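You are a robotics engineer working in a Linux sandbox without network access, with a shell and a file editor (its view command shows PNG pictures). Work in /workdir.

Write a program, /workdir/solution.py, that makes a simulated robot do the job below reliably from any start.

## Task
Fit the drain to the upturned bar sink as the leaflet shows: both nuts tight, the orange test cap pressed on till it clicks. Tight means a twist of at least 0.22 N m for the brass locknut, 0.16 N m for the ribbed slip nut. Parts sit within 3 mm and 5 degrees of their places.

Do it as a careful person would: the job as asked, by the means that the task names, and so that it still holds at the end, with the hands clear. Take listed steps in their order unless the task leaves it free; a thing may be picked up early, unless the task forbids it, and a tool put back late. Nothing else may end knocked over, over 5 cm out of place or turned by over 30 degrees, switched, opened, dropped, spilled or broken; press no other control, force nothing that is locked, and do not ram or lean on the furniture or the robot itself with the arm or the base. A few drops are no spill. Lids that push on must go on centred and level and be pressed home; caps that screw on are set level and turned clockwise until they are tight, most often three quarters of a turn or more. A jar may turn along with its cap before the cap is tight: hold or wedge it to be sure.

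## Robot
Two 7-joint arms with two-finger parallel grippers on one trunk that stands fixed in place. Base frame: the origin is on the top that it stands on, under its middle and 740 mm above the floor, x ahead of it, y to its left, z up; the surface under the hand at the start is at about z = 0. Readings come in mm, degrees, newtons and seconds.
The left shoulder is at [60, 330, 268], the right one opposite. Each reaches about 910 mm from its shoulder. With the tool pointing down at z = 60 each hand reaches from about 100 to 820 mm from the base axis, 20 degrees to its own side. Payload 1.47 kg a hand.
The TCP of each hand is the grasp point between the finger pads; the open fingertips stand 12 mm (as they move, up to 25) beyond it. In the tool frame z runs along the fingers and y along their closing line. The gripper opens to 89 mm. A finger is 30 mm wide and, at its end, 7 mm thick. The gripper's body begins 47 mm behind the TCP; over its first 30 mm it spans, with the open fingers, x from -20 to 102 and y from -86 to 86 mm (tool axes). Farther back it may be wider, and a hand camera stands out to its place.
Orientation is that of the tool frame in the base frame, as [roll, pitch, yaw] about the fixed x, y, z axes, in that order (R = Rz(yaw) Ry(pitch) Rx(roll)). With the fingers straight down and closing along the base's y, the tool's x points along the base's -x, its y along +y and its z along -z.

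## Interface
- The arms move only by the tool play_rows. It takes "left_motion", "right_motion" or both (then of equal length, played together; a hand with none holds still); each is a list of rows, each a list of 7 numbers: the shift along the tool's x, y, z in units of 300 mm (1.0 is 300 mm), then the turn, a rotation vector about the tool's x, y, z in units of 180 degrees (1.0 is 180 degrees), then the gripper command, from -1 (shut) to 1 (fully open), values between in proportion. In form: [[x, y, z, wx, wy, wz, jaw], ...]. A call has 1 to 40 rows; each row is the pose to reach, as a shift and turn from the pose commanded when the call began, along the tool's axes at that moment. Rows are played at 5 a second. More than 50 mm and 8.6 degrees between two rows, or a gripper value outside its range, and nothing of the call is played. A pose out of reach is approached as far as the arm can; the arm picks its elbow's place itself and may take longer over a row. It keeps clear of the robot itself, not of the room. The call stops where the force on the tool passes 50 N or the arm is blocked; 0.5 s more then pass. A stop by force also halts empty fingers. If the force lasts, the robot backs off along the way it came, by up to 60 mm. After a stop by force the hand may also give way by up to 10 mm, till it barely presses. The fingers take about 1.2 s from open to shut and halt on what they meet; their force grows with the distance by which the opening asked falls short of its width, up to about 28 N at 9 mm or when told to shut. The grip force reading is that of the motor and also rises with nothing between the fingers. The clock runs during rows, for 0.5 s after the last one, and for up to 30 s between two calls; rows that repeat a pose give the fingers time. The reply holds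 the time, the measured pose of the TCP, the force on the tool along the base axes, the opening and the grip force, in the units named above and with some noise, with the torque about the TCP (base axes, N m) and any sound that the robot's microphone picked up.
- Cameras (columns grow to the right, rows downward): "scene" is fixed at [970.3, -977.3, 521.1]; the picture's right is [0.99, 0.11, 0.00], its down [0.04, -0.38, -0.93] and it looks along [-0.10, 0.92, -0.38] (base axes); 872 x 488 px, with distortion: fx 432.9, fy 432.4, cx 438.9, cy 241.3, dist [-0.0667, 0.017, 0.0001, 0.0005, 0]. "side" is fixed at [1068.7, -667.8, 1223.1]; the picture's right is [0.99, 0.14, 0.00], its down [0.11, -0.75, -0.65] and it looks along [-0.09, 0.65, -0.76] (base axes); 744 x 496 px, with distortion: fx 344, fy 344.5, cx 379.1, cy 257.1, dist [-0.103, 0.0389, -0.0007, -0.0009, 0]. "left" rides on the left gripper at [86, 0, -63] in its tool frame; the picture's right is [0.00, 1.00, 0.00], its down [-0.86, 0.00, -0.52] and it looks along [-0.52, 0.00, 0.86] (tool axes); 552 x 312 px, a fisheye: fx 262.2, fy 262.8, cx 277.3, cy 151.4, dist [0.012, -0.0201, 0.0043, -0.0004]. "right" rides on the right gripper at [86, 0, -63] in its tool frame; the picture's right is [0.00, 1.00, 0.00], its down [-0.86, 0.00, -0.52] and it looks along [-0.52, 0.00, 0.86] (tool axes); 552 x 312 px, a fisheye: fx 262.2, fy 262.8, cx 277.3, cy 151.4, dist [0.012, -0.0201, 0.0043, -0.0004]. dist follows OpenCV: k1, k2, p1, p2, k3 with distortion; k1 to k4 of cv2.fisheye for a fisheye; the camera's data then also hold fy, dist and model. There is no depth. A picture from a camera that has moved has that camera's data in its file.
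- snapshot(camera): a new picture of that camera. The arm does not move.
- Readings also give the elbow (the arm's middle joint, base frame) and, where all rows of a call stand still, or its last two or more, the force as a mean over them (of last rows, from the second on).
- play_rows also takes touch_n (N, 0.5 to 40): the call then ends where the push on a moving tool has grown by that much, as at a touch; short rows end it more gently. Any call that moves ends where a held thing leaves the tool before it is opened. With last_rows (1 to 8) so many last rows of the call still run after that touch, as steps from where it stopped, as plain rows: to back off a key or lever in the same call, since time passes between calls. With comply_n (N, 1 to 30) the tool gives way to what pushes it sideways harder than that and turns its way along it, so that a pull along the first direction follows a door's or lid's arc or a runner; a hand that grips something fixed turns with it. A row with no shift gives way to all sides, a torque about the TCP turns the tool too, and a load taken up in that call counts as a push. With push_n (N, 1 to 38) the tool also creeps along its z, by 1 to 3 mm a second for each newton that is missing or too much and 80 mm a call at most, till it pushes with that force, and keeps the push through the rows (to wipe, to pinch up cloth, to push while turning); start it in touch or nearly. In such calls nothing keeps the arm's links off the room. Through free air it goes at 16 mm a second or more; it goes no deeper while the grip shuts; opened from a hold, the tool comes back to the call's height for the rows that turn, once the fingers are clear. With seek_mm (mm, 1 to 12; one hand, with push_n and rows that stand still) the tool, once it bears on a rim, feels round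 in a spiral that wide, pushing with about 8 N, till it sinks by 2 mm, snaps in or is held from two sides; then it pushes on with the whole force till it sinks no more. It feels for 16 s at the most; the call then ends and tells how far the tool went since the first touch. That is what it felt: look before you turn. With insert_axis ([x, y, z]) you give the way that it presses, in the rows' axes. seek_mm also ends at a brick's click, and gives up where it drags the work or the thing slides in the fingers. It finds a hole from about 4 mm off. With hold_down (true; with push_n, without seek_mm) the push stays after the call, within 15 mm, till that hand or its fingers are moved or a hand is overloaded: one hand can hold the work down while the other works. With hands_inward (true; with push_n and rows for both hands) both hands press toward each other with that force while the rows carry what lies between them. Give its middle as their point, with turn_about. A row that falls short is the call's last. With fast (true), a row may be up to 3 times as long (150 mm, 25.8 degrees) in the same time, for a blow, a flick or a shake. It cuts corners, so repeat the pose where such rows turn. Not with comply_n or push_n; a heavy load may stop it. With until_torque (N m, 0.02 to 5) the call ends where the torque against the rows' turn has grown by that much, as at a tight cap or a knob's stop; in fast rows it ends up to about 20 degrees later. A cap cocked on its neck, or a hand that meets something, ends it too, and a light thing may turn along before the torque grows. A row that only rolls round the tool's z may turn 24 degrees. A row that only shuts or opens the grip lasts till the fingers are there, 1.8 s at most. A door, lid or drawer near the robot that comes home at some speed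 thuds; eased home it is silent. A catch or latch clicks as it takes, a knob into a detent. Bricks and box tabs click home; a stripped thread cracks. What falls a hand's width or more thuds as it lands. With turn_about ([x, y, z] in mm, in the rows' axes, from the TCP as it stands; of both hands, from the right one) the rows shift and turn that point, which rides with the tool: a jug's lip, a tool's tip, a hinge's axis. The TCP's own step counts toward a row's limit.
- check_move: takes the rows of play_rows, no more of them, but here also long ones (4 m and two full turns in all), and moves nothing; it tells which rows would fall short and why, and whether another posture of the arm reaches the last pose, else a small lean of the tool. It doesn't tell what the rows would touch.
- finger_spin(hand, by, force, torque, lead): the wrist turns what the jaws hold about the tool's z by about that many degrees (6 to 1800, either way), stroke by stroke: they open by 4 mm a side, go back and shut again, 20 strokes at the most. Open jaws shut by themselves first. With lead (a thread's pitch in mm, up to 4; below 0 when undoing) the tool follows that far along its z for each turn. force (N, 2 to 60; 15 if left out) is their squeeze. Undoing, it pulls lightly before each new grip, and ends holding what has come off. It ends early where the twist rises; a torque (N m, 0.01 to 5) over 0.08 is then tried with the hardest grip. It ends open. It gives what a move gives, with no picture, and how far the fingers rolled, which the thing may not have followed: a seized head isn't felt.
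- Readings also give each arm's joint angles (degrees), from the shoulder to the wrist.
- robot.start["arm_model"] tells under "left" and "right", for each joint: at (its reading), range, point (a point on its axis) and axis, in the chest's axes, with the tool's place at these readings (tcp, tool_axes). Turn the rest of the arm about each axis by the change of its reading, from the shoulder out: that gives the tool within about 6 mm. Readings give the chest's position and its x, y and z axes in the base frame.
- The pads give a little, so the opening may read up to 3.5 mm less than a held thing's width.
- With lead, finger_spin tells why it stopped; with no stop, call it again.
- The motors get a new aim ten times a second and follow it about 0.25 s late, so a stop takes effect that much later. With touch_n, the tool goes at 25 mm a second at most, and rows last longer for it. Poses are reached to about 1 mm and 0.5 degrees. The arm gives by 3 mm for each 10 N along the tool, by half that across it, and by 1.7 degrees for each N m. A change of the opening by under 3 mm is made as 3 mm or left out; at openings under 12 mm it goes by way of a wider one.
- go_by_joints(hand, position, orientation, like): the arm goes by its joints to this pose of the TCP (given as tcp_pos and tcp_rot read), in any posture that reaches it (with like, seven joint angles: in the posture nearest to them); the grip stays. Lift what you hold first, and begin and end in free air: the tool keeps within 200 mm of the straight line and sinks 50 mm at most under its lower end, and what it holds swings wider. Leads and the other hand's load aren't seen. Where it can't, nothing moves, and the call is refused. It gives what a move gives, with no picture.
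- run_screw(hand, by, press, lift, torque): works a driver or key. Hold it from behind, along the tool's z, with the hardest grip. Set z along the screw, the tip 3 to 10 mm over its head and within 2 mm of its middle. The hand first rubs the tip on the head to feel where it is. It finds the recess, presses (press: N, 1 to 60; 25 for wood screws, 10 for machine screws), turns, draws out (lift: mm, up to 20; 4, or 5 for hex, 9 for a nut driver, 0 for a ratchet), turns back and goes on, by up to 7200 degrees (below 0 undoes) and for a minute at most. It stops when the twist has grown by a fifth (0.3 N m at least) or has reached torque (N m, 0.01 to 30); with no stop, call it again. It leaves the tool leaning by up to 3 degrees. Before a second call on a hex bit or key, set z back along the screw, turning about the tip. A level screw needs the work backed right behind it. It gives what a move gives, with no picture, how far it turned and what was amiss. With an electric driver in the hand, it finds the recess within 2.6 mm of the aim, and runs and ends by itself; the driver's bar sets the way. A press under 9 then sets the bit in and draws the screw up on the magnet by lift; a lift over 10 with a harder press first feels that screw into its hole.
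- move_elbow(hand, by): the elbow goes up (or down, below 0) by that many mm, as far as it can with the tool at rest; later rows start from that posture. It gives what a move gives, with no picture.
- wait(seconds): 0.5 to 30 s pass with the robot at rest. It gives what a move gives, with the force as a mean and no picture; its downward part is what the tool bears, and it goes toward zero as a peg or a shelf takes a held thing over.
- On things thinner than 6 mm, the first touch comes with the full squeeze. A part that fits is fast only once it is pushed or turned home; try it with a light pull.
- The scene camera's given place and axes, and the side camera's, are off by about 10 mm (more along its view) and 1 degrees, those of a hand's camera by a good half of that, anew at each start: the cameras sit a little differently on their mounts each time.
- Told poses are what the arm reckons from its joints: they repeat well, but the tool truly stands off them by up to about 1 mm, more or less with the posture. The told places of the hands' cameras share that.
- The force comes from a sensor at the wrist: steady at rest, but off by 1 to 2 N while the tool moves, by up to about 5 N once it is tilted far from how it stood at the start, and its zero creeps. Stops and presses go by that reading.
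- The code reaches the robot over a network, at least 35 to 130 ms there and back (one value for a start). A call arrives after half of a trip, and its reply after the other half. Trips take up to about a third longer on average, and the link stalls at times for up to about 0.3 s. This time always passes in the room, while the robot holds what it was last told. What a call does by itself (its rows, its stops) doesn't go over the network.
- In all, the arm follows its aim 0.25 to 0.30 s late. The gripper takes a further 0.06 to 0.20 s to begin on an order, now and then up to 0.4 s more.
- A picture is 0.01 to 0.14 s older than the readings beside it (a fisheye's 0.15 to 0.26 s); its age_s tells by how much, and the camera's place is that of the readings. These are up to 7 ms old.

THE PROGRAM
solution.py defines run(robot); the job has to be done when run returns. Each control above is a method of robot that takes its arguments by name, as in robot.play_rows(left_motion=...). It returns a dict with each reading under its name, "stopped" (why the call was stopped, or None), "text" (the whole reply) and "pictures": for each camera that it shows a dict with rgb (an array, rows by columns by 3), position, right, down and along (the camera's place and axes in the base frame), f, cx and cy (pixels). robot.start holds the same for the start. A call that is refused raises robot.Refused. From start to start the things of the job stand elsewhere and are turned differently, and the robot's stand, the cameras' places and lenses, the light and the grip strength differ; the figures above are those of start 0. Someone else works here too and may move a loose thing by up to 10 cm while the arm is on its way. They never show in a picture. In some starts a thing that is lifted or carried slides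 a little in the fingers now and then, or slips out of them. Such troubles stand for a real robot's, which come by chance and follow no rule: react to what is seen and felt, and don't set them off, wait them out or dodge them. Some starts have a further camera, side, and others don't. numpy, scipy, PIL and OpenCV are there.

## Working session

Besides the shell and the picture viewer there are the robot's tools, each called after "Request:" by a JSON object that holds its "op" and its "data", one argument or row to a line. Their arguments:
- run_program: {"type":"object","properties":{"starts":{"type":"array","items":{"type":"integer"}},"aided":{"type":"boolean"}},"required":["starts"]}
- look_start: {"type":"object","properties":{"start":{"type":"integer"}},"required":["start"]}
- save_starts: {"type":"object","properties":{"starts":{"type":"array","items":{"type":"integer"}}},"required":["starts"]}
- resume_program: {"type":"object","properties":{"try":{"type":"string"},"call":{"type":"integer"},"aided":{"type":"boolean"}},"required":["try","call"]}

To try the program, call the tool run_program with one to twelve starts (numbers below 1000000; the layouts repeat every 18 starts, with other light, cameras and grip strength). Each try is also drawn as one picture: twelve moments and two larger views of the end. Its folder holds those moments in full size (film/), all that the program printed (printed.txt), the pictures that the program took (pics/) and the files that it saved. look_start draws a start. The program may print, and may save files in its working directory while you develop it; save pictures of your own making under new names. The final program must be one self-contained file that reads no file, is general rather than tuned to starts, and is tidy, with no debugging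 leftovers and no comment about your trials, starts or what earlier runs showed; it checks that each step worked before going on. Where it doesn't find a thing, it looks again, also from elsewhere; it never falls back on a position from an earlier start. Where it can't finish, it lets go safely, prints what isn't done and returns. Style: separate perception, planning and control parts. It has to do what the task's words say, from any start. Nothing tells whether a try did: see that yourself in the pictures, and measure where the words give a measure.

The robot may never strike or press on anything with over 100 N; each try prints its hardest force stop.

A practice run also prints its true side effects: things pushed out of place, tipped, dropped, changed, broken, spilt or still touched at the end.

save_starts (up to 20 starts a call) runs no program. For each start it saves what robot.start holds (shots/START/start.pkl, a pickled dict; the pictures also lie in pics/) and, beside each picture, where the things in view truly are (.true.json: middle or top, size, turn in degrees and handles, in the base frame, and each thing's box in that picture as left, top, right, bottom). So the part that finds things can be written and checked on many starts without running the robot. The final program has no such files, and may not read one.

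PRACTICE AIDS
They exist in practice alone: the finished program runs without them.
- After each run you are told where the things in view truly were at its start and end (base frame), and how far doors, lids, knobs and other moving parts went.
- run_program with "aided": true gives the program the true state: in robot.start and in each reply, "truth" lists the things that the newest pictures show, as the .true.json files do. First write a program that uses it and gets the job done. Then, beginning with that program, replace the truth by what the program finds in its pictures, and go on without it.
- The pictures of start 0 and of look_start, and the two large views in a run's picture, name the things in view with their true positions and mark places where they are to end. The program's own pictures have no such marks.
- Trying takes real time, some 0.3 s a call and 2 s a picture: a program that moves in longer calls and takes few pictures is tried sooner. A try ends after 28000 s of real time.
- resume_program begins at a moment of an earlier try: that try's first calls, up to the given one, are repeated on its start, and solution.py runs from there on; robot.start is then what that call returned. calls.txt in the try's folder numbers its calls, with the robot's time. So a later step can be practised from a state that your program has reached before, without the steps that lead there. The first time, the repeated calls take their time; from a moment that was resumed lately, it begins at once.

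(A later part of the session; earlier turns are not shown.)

```bash
cd /workdir; cat src/j_fitter.py
```

```text
@dataclass
class Grasp:
    part: Part
    arm: Arm
    held: Pose    # the part in the tool frame
    origin: Pose  # where the part lay
    width: float
    failed_yaws: list = field(default_factory=list)


class Fitter:
    """The handwork: taking, placing, screwing down and pressing on."""
    MOST_TURNS, HARDEST_PRESS = 5.0, 44.0

    def __init__(self, mover, scout):
        self.mover, self.scout, self.cell = mover, scout, mover.cell
        self.grasp = None
        self.failed_grasps, self.placing_costs, self.last_seen = [], {}, {}
        self.tamp_angles = itertools.cycle((0, 0, 90, 45))

    def take(self, part, for_spigot=True):
        """Pick a part up, as a rule in such a way that it can go on the spigot."""
        cell, views, part = self.cell, [], self.as_it_lies(part)

        def surcharge(arm, option):
            return self.placing_cost(arm, part, cell.loose[part].within(option.poses[-1])) if for_spigot else 0.0

        self.last_seen[part] = cell.loose[part].centre
        across = bearing(cell.bench.axes[:, 0]) if self.on_rails(part) else None
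        arm = self.go_to_part(part, across, surcharge)
        for _ in range(6):
            self.scout.look_closer(arm, part, views)
            part = self.as_it_lies(part)
            across = rail_bearing(views[0], cell.loose[part]) - 90 if self.on_rails(part) else None
            option = self.nearby_grasp(arm, part, across, surcharge)
            if option is None:
                arm, views = self.go_to_part(part, across, surcharge), []
                continue
            was_near = np.linalg.norm(option.poses[1].centre - arm.tool.centre) < 8
            arm.grip(part.width + PRE_OPEN)
            arm.settle(option.poses[1])
            if was_near:
                return self.close_on(arm, part, option)
        raise Setback(f"the {part.name} is not seen in the same place twice")

    def on_rails(self, part):
        return part in RINGS and abs(part.shape.lowest(self.cell.loose[part]) - RAIL_TOP) < 5

    def lies_flat(self, part):
        return self.cell.loose[part].tilt < 8 and not self.on_rails(part)

    def as_it_lies(self, part):
        """The part with the grip that suits it: flat on a top, the thin friction ring can be had only by its wall."""
        if part != FRICTION_RING:
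            return part
        return FRICTION_RING_BY_WALL if self.lies_flat(part) else FRICTION_RING

    def placing_cost(self, arm, part, held):
        """How awkward it is for the arm to bring the part to the spigot, held like that; endless where it cannot."""
        if held.tilt < (180 - WASHER_LEAN if part is WASHER else 95):
            return np.inf
        key = arm.name, part, part.offset, round(bearing(held.axis[[0, 2]]) / 6)
        if key not in self.placing_costs:
            self.placing_costs[key] = max(self.mover.planner.least_cost(place_options(self.cell, part, held), [arm]) - 10, 0)
        return self.placing_costs[key]

    def can_place(self):
        return self.placing_cost(self.grasp.arm, self.grasp.part, self.grasp.held) < np.inf

    def go_to_part(self, part, across, surcharge):
        if part is TAILPIECE and self.cell.loose[part].tilt > 120:
            raise Setback(f"the {part.name} stands on its head")
        arm = self.mover.start(grasp_options(self.cell, part, across, self.failed_grasps), self.mover.arms, surcharge=surcharge).arm
        arm.grip(part.width + PRE_OPEN)
        return arm

    def nearby_grasp(self, arm, part, across, surcharge):
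        """The best grasp that a short straight move leads to, or None."""
        options, tool = grasp_options(self.cell, part, across, self.failed_grasps), arm.tool
        turns = [np.linalg.norm(turn_between(tool.axes, option.poses[1].axes)) for option in options]
        near = [Plan(option.cost + 0.8 * angle, arm, arm.posture, option) for option, angle in zip(options, turns)
                if angle < 35 and np.linalg.norm(np.cross(option.poses[1].centre - tool.centre, tool.axis)) < 45]
        clear = (plan for plan in sorted(near, key=lambda plan: plan.cost) if self.mover.is_clear(arm, plan.option.poses[1:]))
        return next((plan.option for plan in surcharged(clear, surcharge)), None)

    def close_on(self, arm, part, option):
        """Go down round the part, grip it, lift it and see that it has come along."""
        pose, above, goal = self.cell.loose[part], arm.aim, option.poses[2]
        self.failed_grasps.append(goal)
        if arm.feel(goal.within(option.poses[1]).carried_by(above), step=3.0, force=4.0):
            arm.move(arm.aim.drawn_back(0.5))
            if (goal.centre - arm.tool.centre) @ goal.axis > option.scope + 1.0:
                arm.move(above)
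                raise Setback(f"a finger met something beside the {part.name}")
        if part.offset and self.lies_flat(part):
            arm.grip(part.width + 6)
            arm.feel(arm.aim.raised(-4.0), force=2.5)  # a thin ring needs the fingertips right on the top that it lies on
        held = pose.within(arm.tool)
        self.shut_on(arm, part)
        if part.offset and self.on_rails(part):
            held = self.take_deeper(arm, part, held)
        self.failed_grasps.pop()
        self.grasp = Grasp(part, arm, Pose(vec(held.centre[0], -part.offset, held.centre[2]), held.axes), held.carried_by(arm.tool), arm.opening)
        del self.cell.loose[part]
        on_stack = gap_xy(pose.centre, self.cell.sink.centre) < 12
        arm.move(arm.aim.raised(max(25, on_stack * (self.cell.stack_top() + 10 - part.shape.lowest(pose)))), step=8.0)
        arm.move(arm.aim.drawn_back(50))
        self.check_held(self.mover.look(arm))

    @staticmethod
    def shut_on(arm, part):
        arm.grip(0.0)
        if abs(arm.opening - part.width) > (6.0 if part.offset else 3.5):
            arm.grip(part.width + PRE_OPEN)
            arm.move(arm.aim.drawn_back(50))
            raise Setback(f"the fingers did not close on the {part.name}")

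    def take_deeper(self, arm, part, held):
        """Draw a ring that is held by its wall aside till the inner finger clears the rail, and take it lower down."""
        height = arm.tool.centre[2]
        arm.shift(14.0 * arm.tool.axes[:, 1] + 0.5 * UP, step=4.0)
        arm.grip(part.width + 6)
        arm.feel(arm.aim.raised(-6.0))
        self.shut_on(arm, part)
        return held.carried_by(arm.tool).raised(height - arm.tool.centre[2]).within(arm.tool)

    def sweep(self, options, dip=0.0):
        """Set the shut fingers down, draw them along and lift them off; returns the arm and the way they went."""
        plan = self.mover.start(options, self.mover.arms)
        arm, (above, near, down, away) = plan.arm, plan.option.poses
        arm.grip(0.0)
        arm.settle(near)
        arm.feel(down.within(near).carried_by(arm.aim))
        arm.feel(Pose(at_height(away.centre, arm.aim.centre[2] - dip), away.axes), step=3.0, force=10.0)
        arm.move(arm.aim.raised(60))
        return arm, unit(away.centre - down.centre)

    def drag_out(self, part):
        """Draw a part away from the bowl's wall with a corner of the shut fingers."""
        pose, (_, way) = self.cell.loose[part], self.sweep(drag_options(self.cell, part), dip=0.4)
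        self.cell.loose[part] = Pose(pose.centre + DRAG * way, pose.axes)

    def shove(self, part):
        """Push a ring that lies off the middle on the spigot's top till it drops over it."""
        arm, _ = self.sweep(shove_options(self.cell, part))
        arm.grip(75.0)
        self.scout.inspect(self.mover.look(arm), part, part.rest)

    def check_grip(self):
        """Feel that the part is still between the fingers. One that has gone is looked for below the hand first."""
        grasp = self.grasp
        if grasp and grasp.arm.opening < max(grasp.width - 6, 0.4 * grasp.width):
            self.grasp, self.last_seen[grasp.part] = None, grasp.arm.tool.centre
            self.cell.let_go.add(grasp.part)
            raise Setback(f"the {grasp.part.name} is not in the hand")

    def check_held(self, view):
        """See how the part now sits between the fingers."""
        self.check_grip()
        part, held = self.grasp.part, self.grasp.held
        guesses = [held, held.turned_over()] if part in CUPS and part in self.cell.let_go else [held]
        sighting = likelier_way_up([sight_held(part, view, guess) for guess in guesses], view)
        if sighting.score > self.scout.HELD:
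            self.grasp.held = sighting.pose.within(view.tool)

    def lay_ready(self):
        """Lay the held part down again, so placed and turned that it can be taken for the spigot."""
        grasp = self.grasp

        def unless_handy(arm, option):
            cell = replace(self.cell, loose={**self.cell.loose, grasp.part: grasp.held.carried_by(option.poses[-1])})
            options = [option for option in grasp_options(cell, grasp.part) if option.cost < 8]
            return 0.0 if self.mover.planner.least_cost(options, self.mover.arms) < 30 else np.inf

        self.set_down(lay_down_options(self.cell, grasp.part, grasp.held, grasp.origin), unless_handy)

    def hand_over(self):
        """Pass a part that lay the wrong way up to the other hand, which takes it from the right end."""
        mover, grasp = self.mover, self.grasp
        part, giver, taker = grasp.part, grasp.arm, mover.planner.other(grasp.arm)

        def takeovers(tool):
            return takeover_options(part, grasp.held.carried_by(tool), tool)

        def taking_cost(_, option):
            return mover.planner.least_cost(takeovers(option.poses[0]), [taker])

        def placing_cost(arm, option):
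            return self.placing_cost(arm, part, grasp.held.carried_by(giver.tool).within(option.poses[1]))

        mover.park(taker)
        mover.start(offer_options(self.cell, grasp.held, np.sign(taker.kin.shoulder[1])), [giver], surcharge=taking_cost)
        self.check_held(mover.look(giver))
        far, near = mover.start(takeovers(giver.tool), [taker], surcharge=placing_cost, staying=giver).option.poses
        taker.grip(part.width + PRE_OPEN)
        taker.settle(near)
        if taker.feel(taker.aim.drawn_back(-HANDOVER_GAP), step=3.0, force=5.0):
            taker.move(far)
            raise Setback(f"the hands met in passing the {part.name}")
        self.shut_on(taker, part)
        held = grasp.held.carried_by(giver.tool).within(taker.tool)
        self.release(giver)
        self.grasp = Grasp(part, taker, Pose(held.centre * vec(1, 0, 1), held.axes), Pose(grasp.origin.centre), taker.opening)
        giver.move(giver.aim.drawn_back(2 * HANDOVER_GAP))
        self.check_held(mover.look(taker))

    def put_back(self):
        """Set the held part down where it was taken, or else near there."""
        grasp = self.grasp
        tool = grasp.held.carrier(grasp.origin)
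        back = Option(0.0, [tool.raised(25).drawn_back(70), tool.raised(25), tool])
        self.set_down([back] + lay_down_options(self.cell, grasp.part, grasp.held, grasp.origin))

    def set_down(self, options, surcharge=None):
        grasp, arm = self.grasp, self.grasp.arm
        above, near, down = self.mover.start(options, [arm], surcharge=surcharge).option.poses
        arm.move(near)
        arm.feel(down.raised(-4))
        self.cell.loose[grasp.part] = grasp.held.carried_by(arm.tool)
        self.release(arm)
        arm.move(arm.aim.drawn_back(70))

    def release(self, arm):
        arm.grip(self.grasp.part.width + PRE_OPEN)
        self.cell.let_go.add(self.grasp.part)
        self.grasp = None

    def place(self):
        """Lower the held part onto the stack, let it go there and see how it rests."""
        cell, grasp = self.cell, self.grasp
        part, arm = grasp.part, grasp.arm
        self.mover.start(place_options(cell, part, grasp.held, grasp.failed_yaws), [arm])
        target, yaw = self.find_target(self.mover.look(arm)), bearing(arm.tool.axes[:, 1]) + 90
        grasp.failed_yaws.append(yaw)
        for probes in probe_groups(part):
            over, near, down = lowering(cell, part, grasp.held, target, yaw)
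            if not self.mover.is_clear(arm, [over, near, down]):
                raise NoWay(f"the {part.name} cannot be lowered as it is held")
            arm.move(over)
            arm.settle(near)
            if self.lower(arm, down.within(near).carried_by(arm.aim), probes):
                break
            arm.move(over)
            self.check_held(self.mover.look(arm))
        else:
            raise Setback(f"the {part.name} did not go on")
        cell.fitted[part] = grasp.held.carried_by(arm.tool)
        self.last_seen[part] = cell.sink.centre
        self.release(arm)
        back = max(cell.stack_top() + 75 - arm.aim.centre[2], 40)
        self.mover.move_clear(arm, [arm.aim.drawn_back(back), arm.aim.raised(back)])
        self.scout.inspect(self.mover.look(arm), part, part.rest)

    def find_target(self, view):
        """The middle of the stack's top, from a view past the held part."""
        cell, grasp = self.cell, self.grasp
        self.check_held(view)
        hiding = [(grasp.part.shape, grasp.held.carried_by(view.tool))]
        self.scout.check_stack(view, hiding)
        if TAILPIECE not in cell.fitted:
            return cell.sink.centre
        hiding += [(shape, pose) for shape, pose in cell.stack() if shape is not TAILPIECE.shape]
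        tube = fit(TAILPIECE.shape, cell.fitted[TAILPIECE], [view], (1.5, 1.5, 0.1, 1, 1, 0.1), hiding)
        return tube.place(vec(0, 0, TAILPIECE.shape.high))

    def lower(self, arm, goal, probes):
        """Feel the part down; where it bears on a rim, try again a little to the side."""
        part, held = self.grasp.part, self.grasp.held
        for offset in probes:
            aside = Pose(goal.centre + turn(UP, bearing(goal.axes[:, 1]) + 90) @ offset, goal.axes)
            arm.move(Pose(at_height(aside.centre, arm.aim.centre[2]), goal.axes))
            arm.feel(aside)
            on_tips = part is WASHER and arm.tool.place(fingertip(part.width) * UP)[2] < SPIGOT_TOP + 2.2
            if on_tips or held.carried_by(arm.tool).centre[2] < part.release[1]:
                return True
            arm.move(arm.aim.raised(6.0 if part is SLIP_NUT else 3.0))
        return False

    def tamp(self, part):
        """Push a ring that is hung up on the spigot down with the fingertips."""
        plan = self.mover.start(tamp_options(self.cell, part, next(self.tamp_angles)), self.mover.arms)
        arm, (above, near, *stages) = plan.arm, plan.option.poses
        arm.grip(TAMPS[0][0])
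        arm.settle(near)
        aim = arm.aim
        for (opening, _), down in zip(TAMPS, stages):
            arm.grip(opening)
            arm.feel(down.within(near).carried_by(aim), step=2.5, force=8.0)
            arm.move(arm.aim.raised(2.0))
        arm.move(above)
        arm.grip(75.0)
        self.scout.inspect(self.mover.look(arm), part, part.rest)

    def screw_down(self, part):
        """Turn a nut that rests on its thread stroke by stroke until it is tight; whether it is then seen on its seat."""
        thread, nut = THREADS[part], at_height(self.cell.sink.centre, self.cell.fitted[part].centre[2])
        plan = self.mover.start_right_handed(wrench_options(part, Pose(nut, self.cell.fitted[part].axes)))
        arm, (far, near, first), stroke = plan.arm, plan.option.poses[:3], plan.option.scope
        arm.grip(part.width + 11)
        self.scout.check_stack(self.mover.look(arm))
        nut = at_height(self.cell.sink.centre, nut[2])
        wrench = Wrench(arm, part, nut, bearing(first.axes[:, 1]) + 90)
        arm.settle(wrench.pose().drawn_back(55))
        if not wrench.engage():
            arm.move(near)
            raise Setback(f"the fingers did not get round the {part.name}")
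        if nut[2] < part.rest - 4:
            wrench.set_on_thread()
        tight = False
        while not tight and wrench.turned < 360 * self.MOST_TURNS:
            tight = wrench.stroke(stroke)
            self.cell.fitted[part] = Pose(wrench.nut, turn(UP, wrench.yaw - wrench.angle + 22.5))
            wrench.go_back()
        arm.move(wrench.pose().drawn_back(55))
        view = self.mover.look(arm)
        arm.move(far)
        self.scout.inspect(view, part, part.seat)
        return tight and self.cell.is_seated(part)

    def press_cap(self, snaps_before):
        """Press the cap home with the shut fingertips, harder and harder until it is heard to snap."""
        top = self.cell.fitted[CAP].place(vec(0, 0, CAP.shape.high))
        plan = self.mover.start(press_options(top), self.mover.arms)
        arm, (high, near, deep) = plan.arm, plan.option.poses
        arm.grip(0.0)
        arm.settle(near)
        idle = arm.force[2]
        arm.feel(near.raised(-12))
        for _ in range(14):
            push = arm.force[2] - idle
            if push > self.HARDEST_PRESS or (self.snaps() > snaps_before and push > 15):
                break
            if arm.play([arm.aim.raised(-2.0)] * 2):
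                break
        arm.move(high)
        arm.grip(60.0)
        self.scout.inspect(self.mover.look(arm), CAP, CAP.seat)
        return self.cell.is_seated(CAP) and self.snaps() > snaps_before

    def free_arms(self):
        return [arm for arm in self.mover.arms if not self.grasp or arm is not self.grasp.arm]

    def snaps(self):
        return sum(arm.snaps for arm in self.mover.arms)


class Wrench:
    """A hand used as a wrench on a nut. `angle` counts clockwise from where a stroke begins."""
    LAST_PACE, CREEP, SNUG = 6.0, 1.5, 0.15

    def __init__(self, arm, part, nut, yaw):
        self.arm, self.part, self.thread = arm, part, THREADS[part]
        self.nut, self.yaw, self.angle, self.turned = nut, yaw, 0.0, 0.0
        self.idle = 0.0

    def pose(self, angle=0.0, sunk=0.0):
        return wrench_pose(self.part, self.nut - sunk * UP, self.yaw - angle)

    def engage(self):
        self.arm.feel(self.pose(), step=3.0, force=5.0)
        return np.linalg.norm(self.arm.tool.centre - self.pose().centre) < 4

    def grip(self):
        self.idle = self.arm.twist_about(self.nut)
        self.arm.grip(0.0)
        if abs(self.arm.opening - self.part.width) > 5:
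            self.let_go()
            raise Setback(f"the fingers did not close on the {self.part.name}")

    def let_go(self):
        self.arm.grip(self.part.width + 11)

    def set_on_thread(self):
        """Lift a nut that has dropped past its thread and set it on the start; one that is on the thread stays."""
        self.grip()
        height = self.arm.tool.centre[2]
        self.arm.feel(self.pose().raised(self.part.rest + 3 - self.nut[2]))
        self.arm.feel(self.pose())
        self.nut = self.nut + UP * (self.arm.tool.centre[2] - height)
        self.let_go()
        self.arm.move(self.pose())

    def sinking(self, degrees):
        return min(self.thread.pitch * degrees / 360, self.nut[2] - self.part.seat)

    def stroke(self, end):
        """Turn the nut through a stroke and let go of it; whether it has proved tight."""
        self.grip()
        while self.angle < end - self.CREEP and self.turn_to(end):
            self.grip_anew()
            if self.tighten(end + STROKE_RESERVE) and self.twist_released() > self.thread.enough:
                return True
            self.grip_anew()
        self.let_go()
        return False

    def grip_anew(self):
        self.let_go()
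        self.arm.move(self.pose(self.angle))
        self.grip()

    def twist_released(self):
        """Let go; the twist that thereby falls away is the nut's own, whatever the sensor's zero has done."""
        gripped = self.steady_twist()
        self.let_go()
        return gripped - self.steady_twist()

    def steady_twist(self):
        twists = []
        for _ in range(3):
            self.arm.rest()
            twists.append(self.twist())
        return np.mean(twists)

    def turn_to(self, end):
        """Turn the nut on, following its thread; whether it became snug before the end."""
        start = self.angle
        nearly_home = self.nut[2] - self.sinking(end - start) < self.part.seat + 1.5
        angles = np.linspace(start, end, int((end - start) / (self.LAST_PACE if nearly_home else self.thread.pace)) + 2)[1:]
        stopped = self.arm.play([self.pose(angle, self.sinking(angle - start)) for angle in angles], until_torque=self.SNUG)
        self.advance(wrap(self.yaw - 90 - bearing(self.arm.tool.axes[:, 1]) - (start + end) / 2) + (start + end) / 2 if stopped else end)
        return stopped is not None

    def advance(self, angle):
        self.nut = self.nut - UP * self.sinking(angle - self.angle)
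        self.turned, self.angle = self.turned + angle - self.angle, angle

    def twist(self):
        return self.arm.twist_about(self.nut) - self.idle

    def tighten(self, end):
        """Creep on, leaning on the nut so that the sink stays put; whether the twist wanted was reached and kept."""
        firm_steps = slack_steps = 0
        while self.angle < end - self.CREEP and slack_steps < 7:
            self.arm.play([self.pose(self.angle + self.CREEP, 2.5)])
            self.advance(self.angle + self.CREEP)
            twist = self.twist()
            if twist > self.thread.enough:
                self.arm.rest()
                twist = min(twist, self.twist())
            firm_steps += twist > self.thread.enough
            slack_steps += twist < self.SNUG
            if twist > self.thread.twist or firm_steps == 4:
                return True
        return False

    def go_back(self):
        """Turn the open hand back to the stroke's start, or to the first of the nut's flats after it."""
        start = self.angle % 45 if self.part.shape.flats else 0.0
        angles = np.linspace(self.angle, start, int((self.angle - start) / (1.25 * self.thread.pace)) + 2)
        if self.arm.play([self.pose(angle) for angle in angles]):
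            raise Setback(f"the open hand caught on the {self.part.name}")
        self.angle = start
```

```bash
cd /workdir; cat dev/cont.py; cat dev/drops.py; cat dev/trace.py; cat src/i_scout.py
```

```text
def go(job,a):
    c=job.cell
    for arm in job.mover.arms:
        arm.wood=vec(*WOODS[arm.name])
    todo=[p for p in PARTS if p not in c.fitted or p is FIRST]
    for part in todo[:COUNT]:
        try: job.persist(lambda: job.fit(part), lambda: job.start_afresh(part)); print('OK',part.name)
        except job.MISHAPS as e: print('STOP',e); break
    job.clear_hands()

# ---- practice only: let go of each part somewhere on its way, to rehearse the recovery
ONLY=globals().get('ONLY') or PARTS
def where(job,part):
    t=SPY.T.get(NAMES[part]); c=vec(*t['centre']); l=job.cell.sink.local(c)
    return '%s t%s wall%.0f'%(c.astype(int),t['tilt'],np.abs(l[:2]).max()-BOWL_HALF)
def rehearse(job,part):
    f,cell,m=job.fitter,job.cell,job.mover; rng=np.random.default_rng(int(abs(cell.sink.centre[0])*1000)+SPY.calls)
    def get():
        f.check_grip()
        if job.scout.sink_lost: job.scout.find_sink_again(f.free_arms())
        if not (f.grasp or part in cell.loose or part in cell.fitted): job.scout.search(part,f.last_seen.get(part))
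        if part not in cell.fitted: job.fetch(part)
    job.persist(get,lambda:job.start_afresh(part)); g=f.grasp; arm=g.arm
    plan=next(m.planner.plans(place_options(cell,part,g.held),[arm])); m.make_room(plan)
    route=evenly_spaced([arm.posture]+list(m.planner.route(arm,plan.posture)),21); k=rng.integers(1,21)
    for q in route[k%4 or 4:k+1:4]: arm.go_by_joints(q)
    at=arm.tool.centre; arm.grip(g.part.width+12); arm.rest(3.0); arm.grip(0.0); m.look(arm); n=SPY.calls; p0=SPY.n
    SPY.r.snapshot; r=SPY.r.snapshot(camera='scene'); SPY.T.update({t['name']:t for t in r.get('truth',[]) or []})
    first=where(job,part); log('DROPPED',part.name,at,first); said=[]
    G['print']=lambda *a:(log('>>',*a),said.append(str(a[0])[9:].replace(part.name,'P')[:44]))
    try: job.persist(get,lambda:job.start_afresh(part)); res='on spigot' if part in cell.fitted else 'OK tilt %s/%.0f'%(SPY.T[NAMES[part]]['tilt'],f.grasp.held.carried_by(f.grasp.arm.tool).tilt)
    except job.MISHAPS as e: res='FAIL '+str(e)[:40]+' now '+where(job,part)
    _print(part.name[-7:],'p%d'%p0,'k%d z%.0f ->'%(k,at[2]),first,res,sorted(set(said[1:])) if 'FAIL' in res else len(said)-1)
    G['print']=lambda *a:log('>>',*a)
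    if f.grasp: f.set_down(lay_down_options(cell,f.grasp.part,f.grasp.held,f.grasp.origin))
def run_(job):
    job.MOST_SETBACKS=5; G['print']=lambda *a:log('>>',*a)
    job.persist(job.scout.survey); job.persist(job.mover.unhook,job.scout.survey); job.persist(job.scout.calibrate_left,job.scout.survey)
    for part in ONLY:
        try: rehearse(job,part)
        except job.MISHAPS as e: _print('rehearsal broke',part.name,e); job.clear_hands()
Job.run=run_


# ---- development tracing (not part of the final file)
import pickle,time,builtins,traceback,sys
np.set_printoptions(precision=1,suppress=True,linewidth=250)
NAMES={GASKET:'rubber gasket',FRICTION_RING:'friction ring',LOCKNUT:'brass locknut',WASHER:'tailpiece washer',TAILPIECE:'flanged tailpiece',SLIP_NUT:'ribbed slip nut',CAP:'test cap'}
CALLS=open('calls.pkl','wb'); LOG=open('log.txt','w',buffering=1); _print=print
class Spy:
    def __init__(s,robot): s.r=robot; s.Refused=robot.Refused; s.start=robot.start; s.last=dict(robot.start); s.n=0; s.calls=0; s.T={t['name']:t for t in robot.start.get('truth',[])}; s.job=None
    def __getattr__(s,name):
        def f(**k):
            s.calls+=1
            try: r=getattr(s.r,name)(**k)
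            except s.Refused as e: log('   REFUSED',name,str(e)[:30],k.get('hand'),np.round(s.last.get(k.get('hand','left')+'_joint angles')),np.round(k.get('like',0))); raise
            s.last.update(r); s.T.update({t['name']:t for t in r.get('truth',[]) or []})
            pickle.dump((s.calls,name,k,{a:b for a,b in r.items() if a not in('pictures','truth')}),CALLS); CALLS.flush()
            if name=='snapshot':
                s.n+=1; cam=k['camera']; a=getattr(s.job.mover,cam,None); tag='/'.join(x.name for x in traceback.extract_stack()[-6:-3])
                pickle.dump({'pic':r['pictures'][cam],'tag':tag[-28:],'mount':a and a.mount,'state':dump_state(s.job),'read':{a:b for a,b in s.last.items() if a!='pictures'}},open(f'p_{s.n:03d}_{cam}.pkl','wb'))
            else:
                ex=[l[:150] for l in r['text'].split('\n') if not l.startswith(('left_','right_','chest','time','taken')) and 'joints allow' not in l and 'so far' not in l and 'as much as was asked' not in l and 'amount asked' not in l]
                j=s.job
                if j and j.cell.unhooked and (k.get('hand')=='left' or 'left_motion' in k):
                    g=j.mover.left.kin.clearance(np.array([r['left_joint angles']],float),[j.cell.rail()])[0]
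                    if g<14: log('rodgap %.0f'%g,name,np.round(r['left_joint angles']))
                if r.get('stopped') and 'touch_n' not in k and 'until_torque' not in k: log('   stopped',name,r['stopped'])
                if ex:
                    log('   text',name,ex)
                    if any('leant' in e or 'struck' in e for e in ex): _print('CONTACT',s.calls,ex)
            return r
        return f
def dump_state(j):
    c=j.cell; P=lambda p:p and (p.centre,p.axes); g=j.fitter.grasp
    return dict(bench=P(c.bench),leaflet=P(c.leaflet),sink=P(c.sink),board=P(c.board),loose={PARTS.index(k):P(v) for k,v in c.loose.items()},fitted={PARTS.index(k):P(v) for k,v in c.fitted.items()},grasp=g and (PARTS.index(g.part),P(g.held)))
def log(*a): _print('#%d p%d %.0fs'%(SPY.calls,SPY.n,SPY.last.get('time',0)),*a,file=LOG)
def print(*a):
    log('>>',*a)
    if not str(a[0]).startswith('Fitted'): _print('#%d'%SPY.calls,*a)
def show(x):
    if isinstance(x,Pose): return '%s t%.1f y%.0f'%(x.centre,x.tilt,bearing(x.axes[:,0]))
    if isinstance(x,Sighting): return '%s s=%.2f'%(show(x.pose),x.score)
    if isinstance(x,Plan): return '%s c%.0f/%.0f q%s %s'%(x.arm.name,x.cost,x.option.cost,x.posture.round().astype(int),show(x.option.poses[-1]))
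    if isinstance(x,Option): return 'opt c%.0f %s'%(x.cost,show(x.poses[-1]))
    if isinstance(x,(Part,Arm)): return x.name
    if isinstance(x,(tuple,list)): return '('+', '.join(show(y) for y in x[:3])+')'
    if isinstance(x,(float,np.floating)): return '%.2f'%x
    if isinstance(x,(View,Cell)): return ''
    return str(x)
def true(part,r=None):
    t=SPY.T.get(NAMES.get(part,part)); return '| err %s t%s y%s'%(r.pose.centre-vec(*t['centre'])-(70*UP if 'sink' in t['name'] else 0),t['tilt'],t['yaw']) if t else ''
def hook(owner,name,after=None):
    f=owner[name] if isinstance(owner,dict) else getattr(owner,name)
    def g(*a,**k):
        t=time.process_time(); r=f(*a,**k); t=time.process_time()-t
        log(name,after(r,*a) if after else show(r),'[%.0fs]'%t if t>3 else ''); return r
    owner.__setitem__(name,g) if isinstance(owner,dict) else setattr(owner,name,g)
def st(a): return '%s %s F%s w%.1f'%(a.name,a.tool.centre,a.force,a.opening)
G=globals()
for n in ('find_sink','find_leaflet','find_bench','calibrate','rail_bearing','find_board','leaflet_shift'): hook(G,n)
hook(G,'sight_stack',lambda r,*a:show(r)+true('upturned bar sink',r))
hook(G,'sight_again',lambda r,p,*a:p.name+' '+show(r)+true(p,r)); hook(G,'sight_on_stack',lambda r,p,*a:p.name+' '+show(r)+true(p,r))
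hook(G,'sight_held',lambda r,p,v,h:'%s from %s ax%.1f to %s ax%.1f'%(p.name,h.centre,57*h.axis[0],show(Sighting(r.pose.within(v.tool),r.score)),57*r.pose.within(v.tool).axis[0])+(' | err %s t%s'%(r.pose.within(v.tool).centre-v.tool.local(vec(*SPY.T[NAMES[p]]['centre'])),SPY.T[NAMES[p]]['tilt']) if NAMES[p] in SPY.T else ''))
hook(Mover,'pinch_leaflet',lambda r,m,s:st(m.right)); hook(Mover,'slide_leaflet',lambda r,m,s:st(m.right)); hook(Mover,'start'); hook(Mover,'park',lambda r,m,a,*k:'%s %s'%(r,a.name)); hook(Fitter,'nearby_grasp')
hook(G,'sight_on_sink',lambda r,p,*a:show(sorted(r,key=lambda s:-s.score))); hook(Scout,'note_loose',lambda r,s,*a:' '.join('%s%s%.0f'%(p.name[-4:],q.centre.round().astype(int),q.tilt) for p,q in s.cell.loose.items()))
hook(Scout,'look_closer',lambda r,s,a,p,v:show(s.cell.loose[p]))
hook(Arm,'feel',lambda r,a,g,*k:'%s %s short %.1f'%(r,st(a),np.linalg.norm(g.centre-a.tool.centre)))
hook(Wrench,'grip',lambda r,w:st(w.arm)+' idle %.2f'%w.idle)
hook(Wrench,'advance',lambda r,w,a:'%.0f turned %.0f z%.1f tw %.2f F%s'%(a,w.turned,w.nut[2],w.arm.twist_about(w.nut)-w.idle,w.arm.force))
hook(Fitter,'press_cap'); hook(Fitter,'drag_out'); hook(Fitter,'shove'); hook(Fitter,'hand_over'); hook(Wrench,'set_on_thread',lambda r,w:show(w.nut[2])); hook(Fitter,'screw_down'); hook(Fitter,'tamp'); hook(Fitter,'lower'); hook(Wrench,'twist'); hook(Wrench,'tighten')
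hook(Wrench,'twist_released'); hook(Scout,'examine')
_swing=Planner.elbow_swing
def swing(pl,arm,poses):
    r=_swing(pl,arm,poses)
    if len(r): log('swing',len(r),arm.posture.round(),'->',r[-1].round(),'gap',pl.gaps_along(arm,np.array([arm.posture,r[-1]]),[arm.tool,*poses],[pl.cell.rail()]))
    return r
Planner.elbow_swing=swing
def run(robot):
    global SPY
    SPY=Spy(robot); job=SPY.job=Job(SPY); t=time.time()
    try: job.run()
    finally: _print('done %d/7, %d pictures, cpu %.0fs, wall %.0fs'%(len(job.done),SPY.n,time.process_time(),time.time()-t))


class Scout:
    """Takes the hand cameras to where they see things, and keeps the cell up to date."""
    OVERVIEWS = (((400, 0, 0), 90), ((480, -20, 0), 0), ((480, -150, 0), 45), ((480, 100, 0), 30))
    SPIGOT_VIEWS = ((300, 0, 24), (190, -70, 0), (190, 20, 0), (190, 110, 12))
    SEARCH_SPOTS = ((0, 330), (0, -300), (-130, 430), (130, 430), (130, 200), (-130, 220), (130, -200), (-130, -200), (130, 0), (-130, 0))
    SEEN, HELD, ON_STACK = 1.0, 1.0, 1.15  # least scores of a part that is loose, in the hand, on the spigot
    SPIGOT_SEEN, STACK_SEEN, BOARD_SEEN, SINK_SEEN, LEAFLET_SEEN = 0.38, 0.3, 0.5, 0.3, 0.25

    def __init__(self, mover):
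        self.mover, self.cell = mover, mover.cell
        self.sink_lost = False

    def view_of(self, arms, target, distance, yaw, lean, freedom=30, opening=0.0):
        arm = self.mover.start(view_options(target, distance, yaw, lean, freedom), arms).arm
        arm.grip(opening)
        return self.mover.look(arm)

    def survey(self):
        """Find sink, leaflet, bench and parts with the right hand, which is free from the start."""
        cell, right, views = self.cell, self.mover.right, []
        cell.sink = cell.leaflet = cell.bench = None
        for target, yaw in self.OVERVIEWS:
            views.append(self.view_of([right], vec(*target), 640, yaw, 31, 15))
            if len(views) > 1:
                (sink, sink_score), (leaflet, leaflet_score) = find_sink(views, vec(450, 0, 0)), find_leaflet(views)
                if sink_score > self.SINK_SEEN and leaflet_score > self.LEAFLET_SEEN:
                    break
        else:
            raise Setback("the sink and the leaflet were not both found")
        cell.sink, cell.leaflet = sink, leaflet
        close = self.calibrate(right, views)
        cell.leaflet = fit(LEAFLET, find_leaflet(views)[0], views + close, LEVEL_SLACK)
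        cell.bench = find_bench(views + close, cell.leaflet)
        self.spot_board(views + close[:1])
        self.spot_parts(views[-1])
        self.spot_parts(close[0])

    def calibrate(self, arm, earlier=()):
        """Find how the camera sits on its hand from views of the bare spigot; returns those views."""
        side, views = -np.sign(arm.kin.shoulder[1]), []
        for distance, yaw, lean in self.SPIGOT_VIEWS:
            views.append(self.view_of([arm], self.cell.sink.centre, distance, side * yaw, lean, 60))
        mount, sink = calibrate([*earlier, *views], self.cell.sink)
        if agreement(SPIGOT, sink, views) < self.SPIGOT_SEEN:
            raise Setback("the spigot was not found")
        arm.mount, arm.wood, self.cell.sink = mount, views[0].wood, sink
        return views

    def calibrate_left(self):
        self.spot_parts(self.calibrate(self.mover.left)[0])

    def find_sink_again(self, arms):
        cell = self.cell
        views = [self.view_of(arms, at_height(cell.sink.centre, 0), 560, yaw, 24, 180) for yaw in (0, 90)]
        sink, score = find_sink(views, cell.sink.centre)
        if score < self.SINK_SEEN:
            raise Setback("the sink was not found")
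        turned = wrap(bearing(sink.axes[:, 0]) - bearing(cell.sink.axes[:, 0]), 90)
        cell.move_sink(Pose(sink.centre, turn(UP, turned) @ cell.sink.axes))
        self.check_stack(self.view_of(arms, cell.sink.centre, 230, 0, 0, 180))

    def spot_board(self, views):
        """Find the board with the pegs, on the sink's left; the one on its right holds the rings."""
        cell = self.cell
        pose, score = find_board(views, cell.sink.centre + cell.bench.axes @ vec(0, 330, 0))
        on_the_left = (pose.centre - cell.sink.centre) @ cell.bench.axes[:, 1] > 0
        if score > self.BOARD_SEEN and on_the_left and cell.rim(0).distance(pose.centre) > 50:
            cell.board = pose

    def spot_parts(self, view):
        """Note the parts that the view shows among those whose place is not known."""
        wanted = [part for part in PARTS if part not in self.cell.loose and part not in self.cell.fitted]
        self.note_loose([(sighting, part) for part in wanted for sighting in sight_loose(part, view, self.cell)])

    def note_loose(self, found):
        """Take over the clear ones among pairs of sighting and part; each spot holds one part."""
        for sighting, part in sorted(found, key=lambda pair: -pair[0].score):
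            free = all(gap_xy(sighting.pose.centre, pose.centre) > 30 for pose in self.cell.loose.values())
            if sighting.score > self.SEEN and free and part not in self.cell.loose:
                self.cell.loose[part] = sighting.pose

    def search(self, part, last_seen):
        """Look for a part where it was last seen, and then all over the sink and the bench."""
        cell = self.cell
        if last_seen is not None and gap_xy(last_seen, cell.sink.centre) < 80:
            self.note_fitted(self.sight_fitted(self.side_view(part.rest), part, part.rest), part, part.rest)
        spots = [at_height(cell.sink.centre, 0) + cell.bench.axes @ vec(x, y, 0) for x, y in self.SEARCH_SPOTS]
        if last_seen is not None:
            spots = [at_height(last_seen, 0)] + sorted(spots, key=lambda spot: gap_xy(spot, last_seen))
        for spot in spots:
            if part not in cell.loose and part not in cell.fitted:
                with suppress(NoWay):
                    self.search_view(part, self.view_of(self.mover.arms, spot, 400, 0, 24, 180))
        if part not in cell.loose and part not in cell.fitted:
            raise Setback(f"the {part.name} was not found")

    def search_view(self, part, view):
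        self.spot_board([view])
        self.spot_parts(view)
        if part not in self.cell.loose:
            found = sight_loose(part, view, self.cell, any_way=True) + sight_on_sink(part, view, self.cell)
            self.note_loose([(sighting, part) for sighting in found])

    def examine(self, part):
        """Correct the pose of a loose part from close views of two of its sides."""
        views = []
        for yaw in (0, 90):
            options = view_options(self.cell.loose[part].centre, 210, yaw, 12, 180)
            self.look_closer(self.mover.start(options, self.mover.arms).arm, part, views)

    def look_closer(self, arm, part, views):
        """Add a view of a loose part, and correct its pose. Views from before it was moved are dropped."""
        cell, view = self.cell, self.mover.look(arm)
        before = cell.loose.pop(part)
        sighting = sight_again(part, view, before, cell)
        if sighting.score < self.SEEN:
            self.spot_parts(view)
            raise Setback(f"the {part.name} is no longer where it was")
        views[:] = [*views, view] if gap_xy(sighting.pose.centre, before.centre) < 5 else [view]
        cell.loose[part] = pose = refine(part, sighting.pose, views, cell)
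        if any(block.distance(pose.centre) < 60 for block in cell.board_blocks()):
            cell.board = fit(BOARD, cell.board, views, (1, 1, 0.01, 0.01, 0.01, 0.3), [(part.shape, pose)])

    def check_stack(self, view, others=()):
        """Correct the sink's place from a view of the stack."""
        sighting = sight_stack(view, self.cell, others)
        self.sink_lost = sighting.score < self.STACK_SEEN
        if self.sink_lost:
            raise Setback("the sink is no longer where it was")
        self.cell.move_sink(sighting.pose)

    def inspect(self, view, part, height):
        """Note how the part sits on the spigot. What does not look right is looked at again from the side."""
        first = self.sight_fitted(view, part, height)
        if not self.note_fitted(first, part, height):
            second = self.sight_fitted(self.side_view(height), part, height)
            self.note_fitted(second if second.score > first.score - 0.1 else first, part, height)
        if part not in self.cell.fitted:
            raise Setback(f"the {part.name} is not seen on the spigot")

    def side_view(self, height):
        for arm in self.mover.arms:
            self.mover.withdraw(arm)
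        return self.view_of(self.mover.arms, at_height(self.cell.sink.centre, height), 240, 0, -20, 180, opening=75.0)

    def sight_fitted(self, view, part, height):
        """Look for the part on the spigot, where it is expected at that height."""
        self.cell.centre_on_stack(part, height)
        self.check_stack(view)
        return sight_on_stack(part, view, self.cell, self.cell.fitted[part])

    def note_fitted(self, sighting, part, height):
        """Take over a sighting on the spigot; whether it shows the part resting well at that height."""
        cell = self.cell
        cell.fitted[part] = sighting.pose
        if sighting.score < self.ON_STACK:
            del cell.fitted[part]
        elif cell.rests_well(part) and abs(sighting.pose.centre[2] - height) < 2.8:
            cell.centre_on_stack(part, height)
            return True
        return False
```

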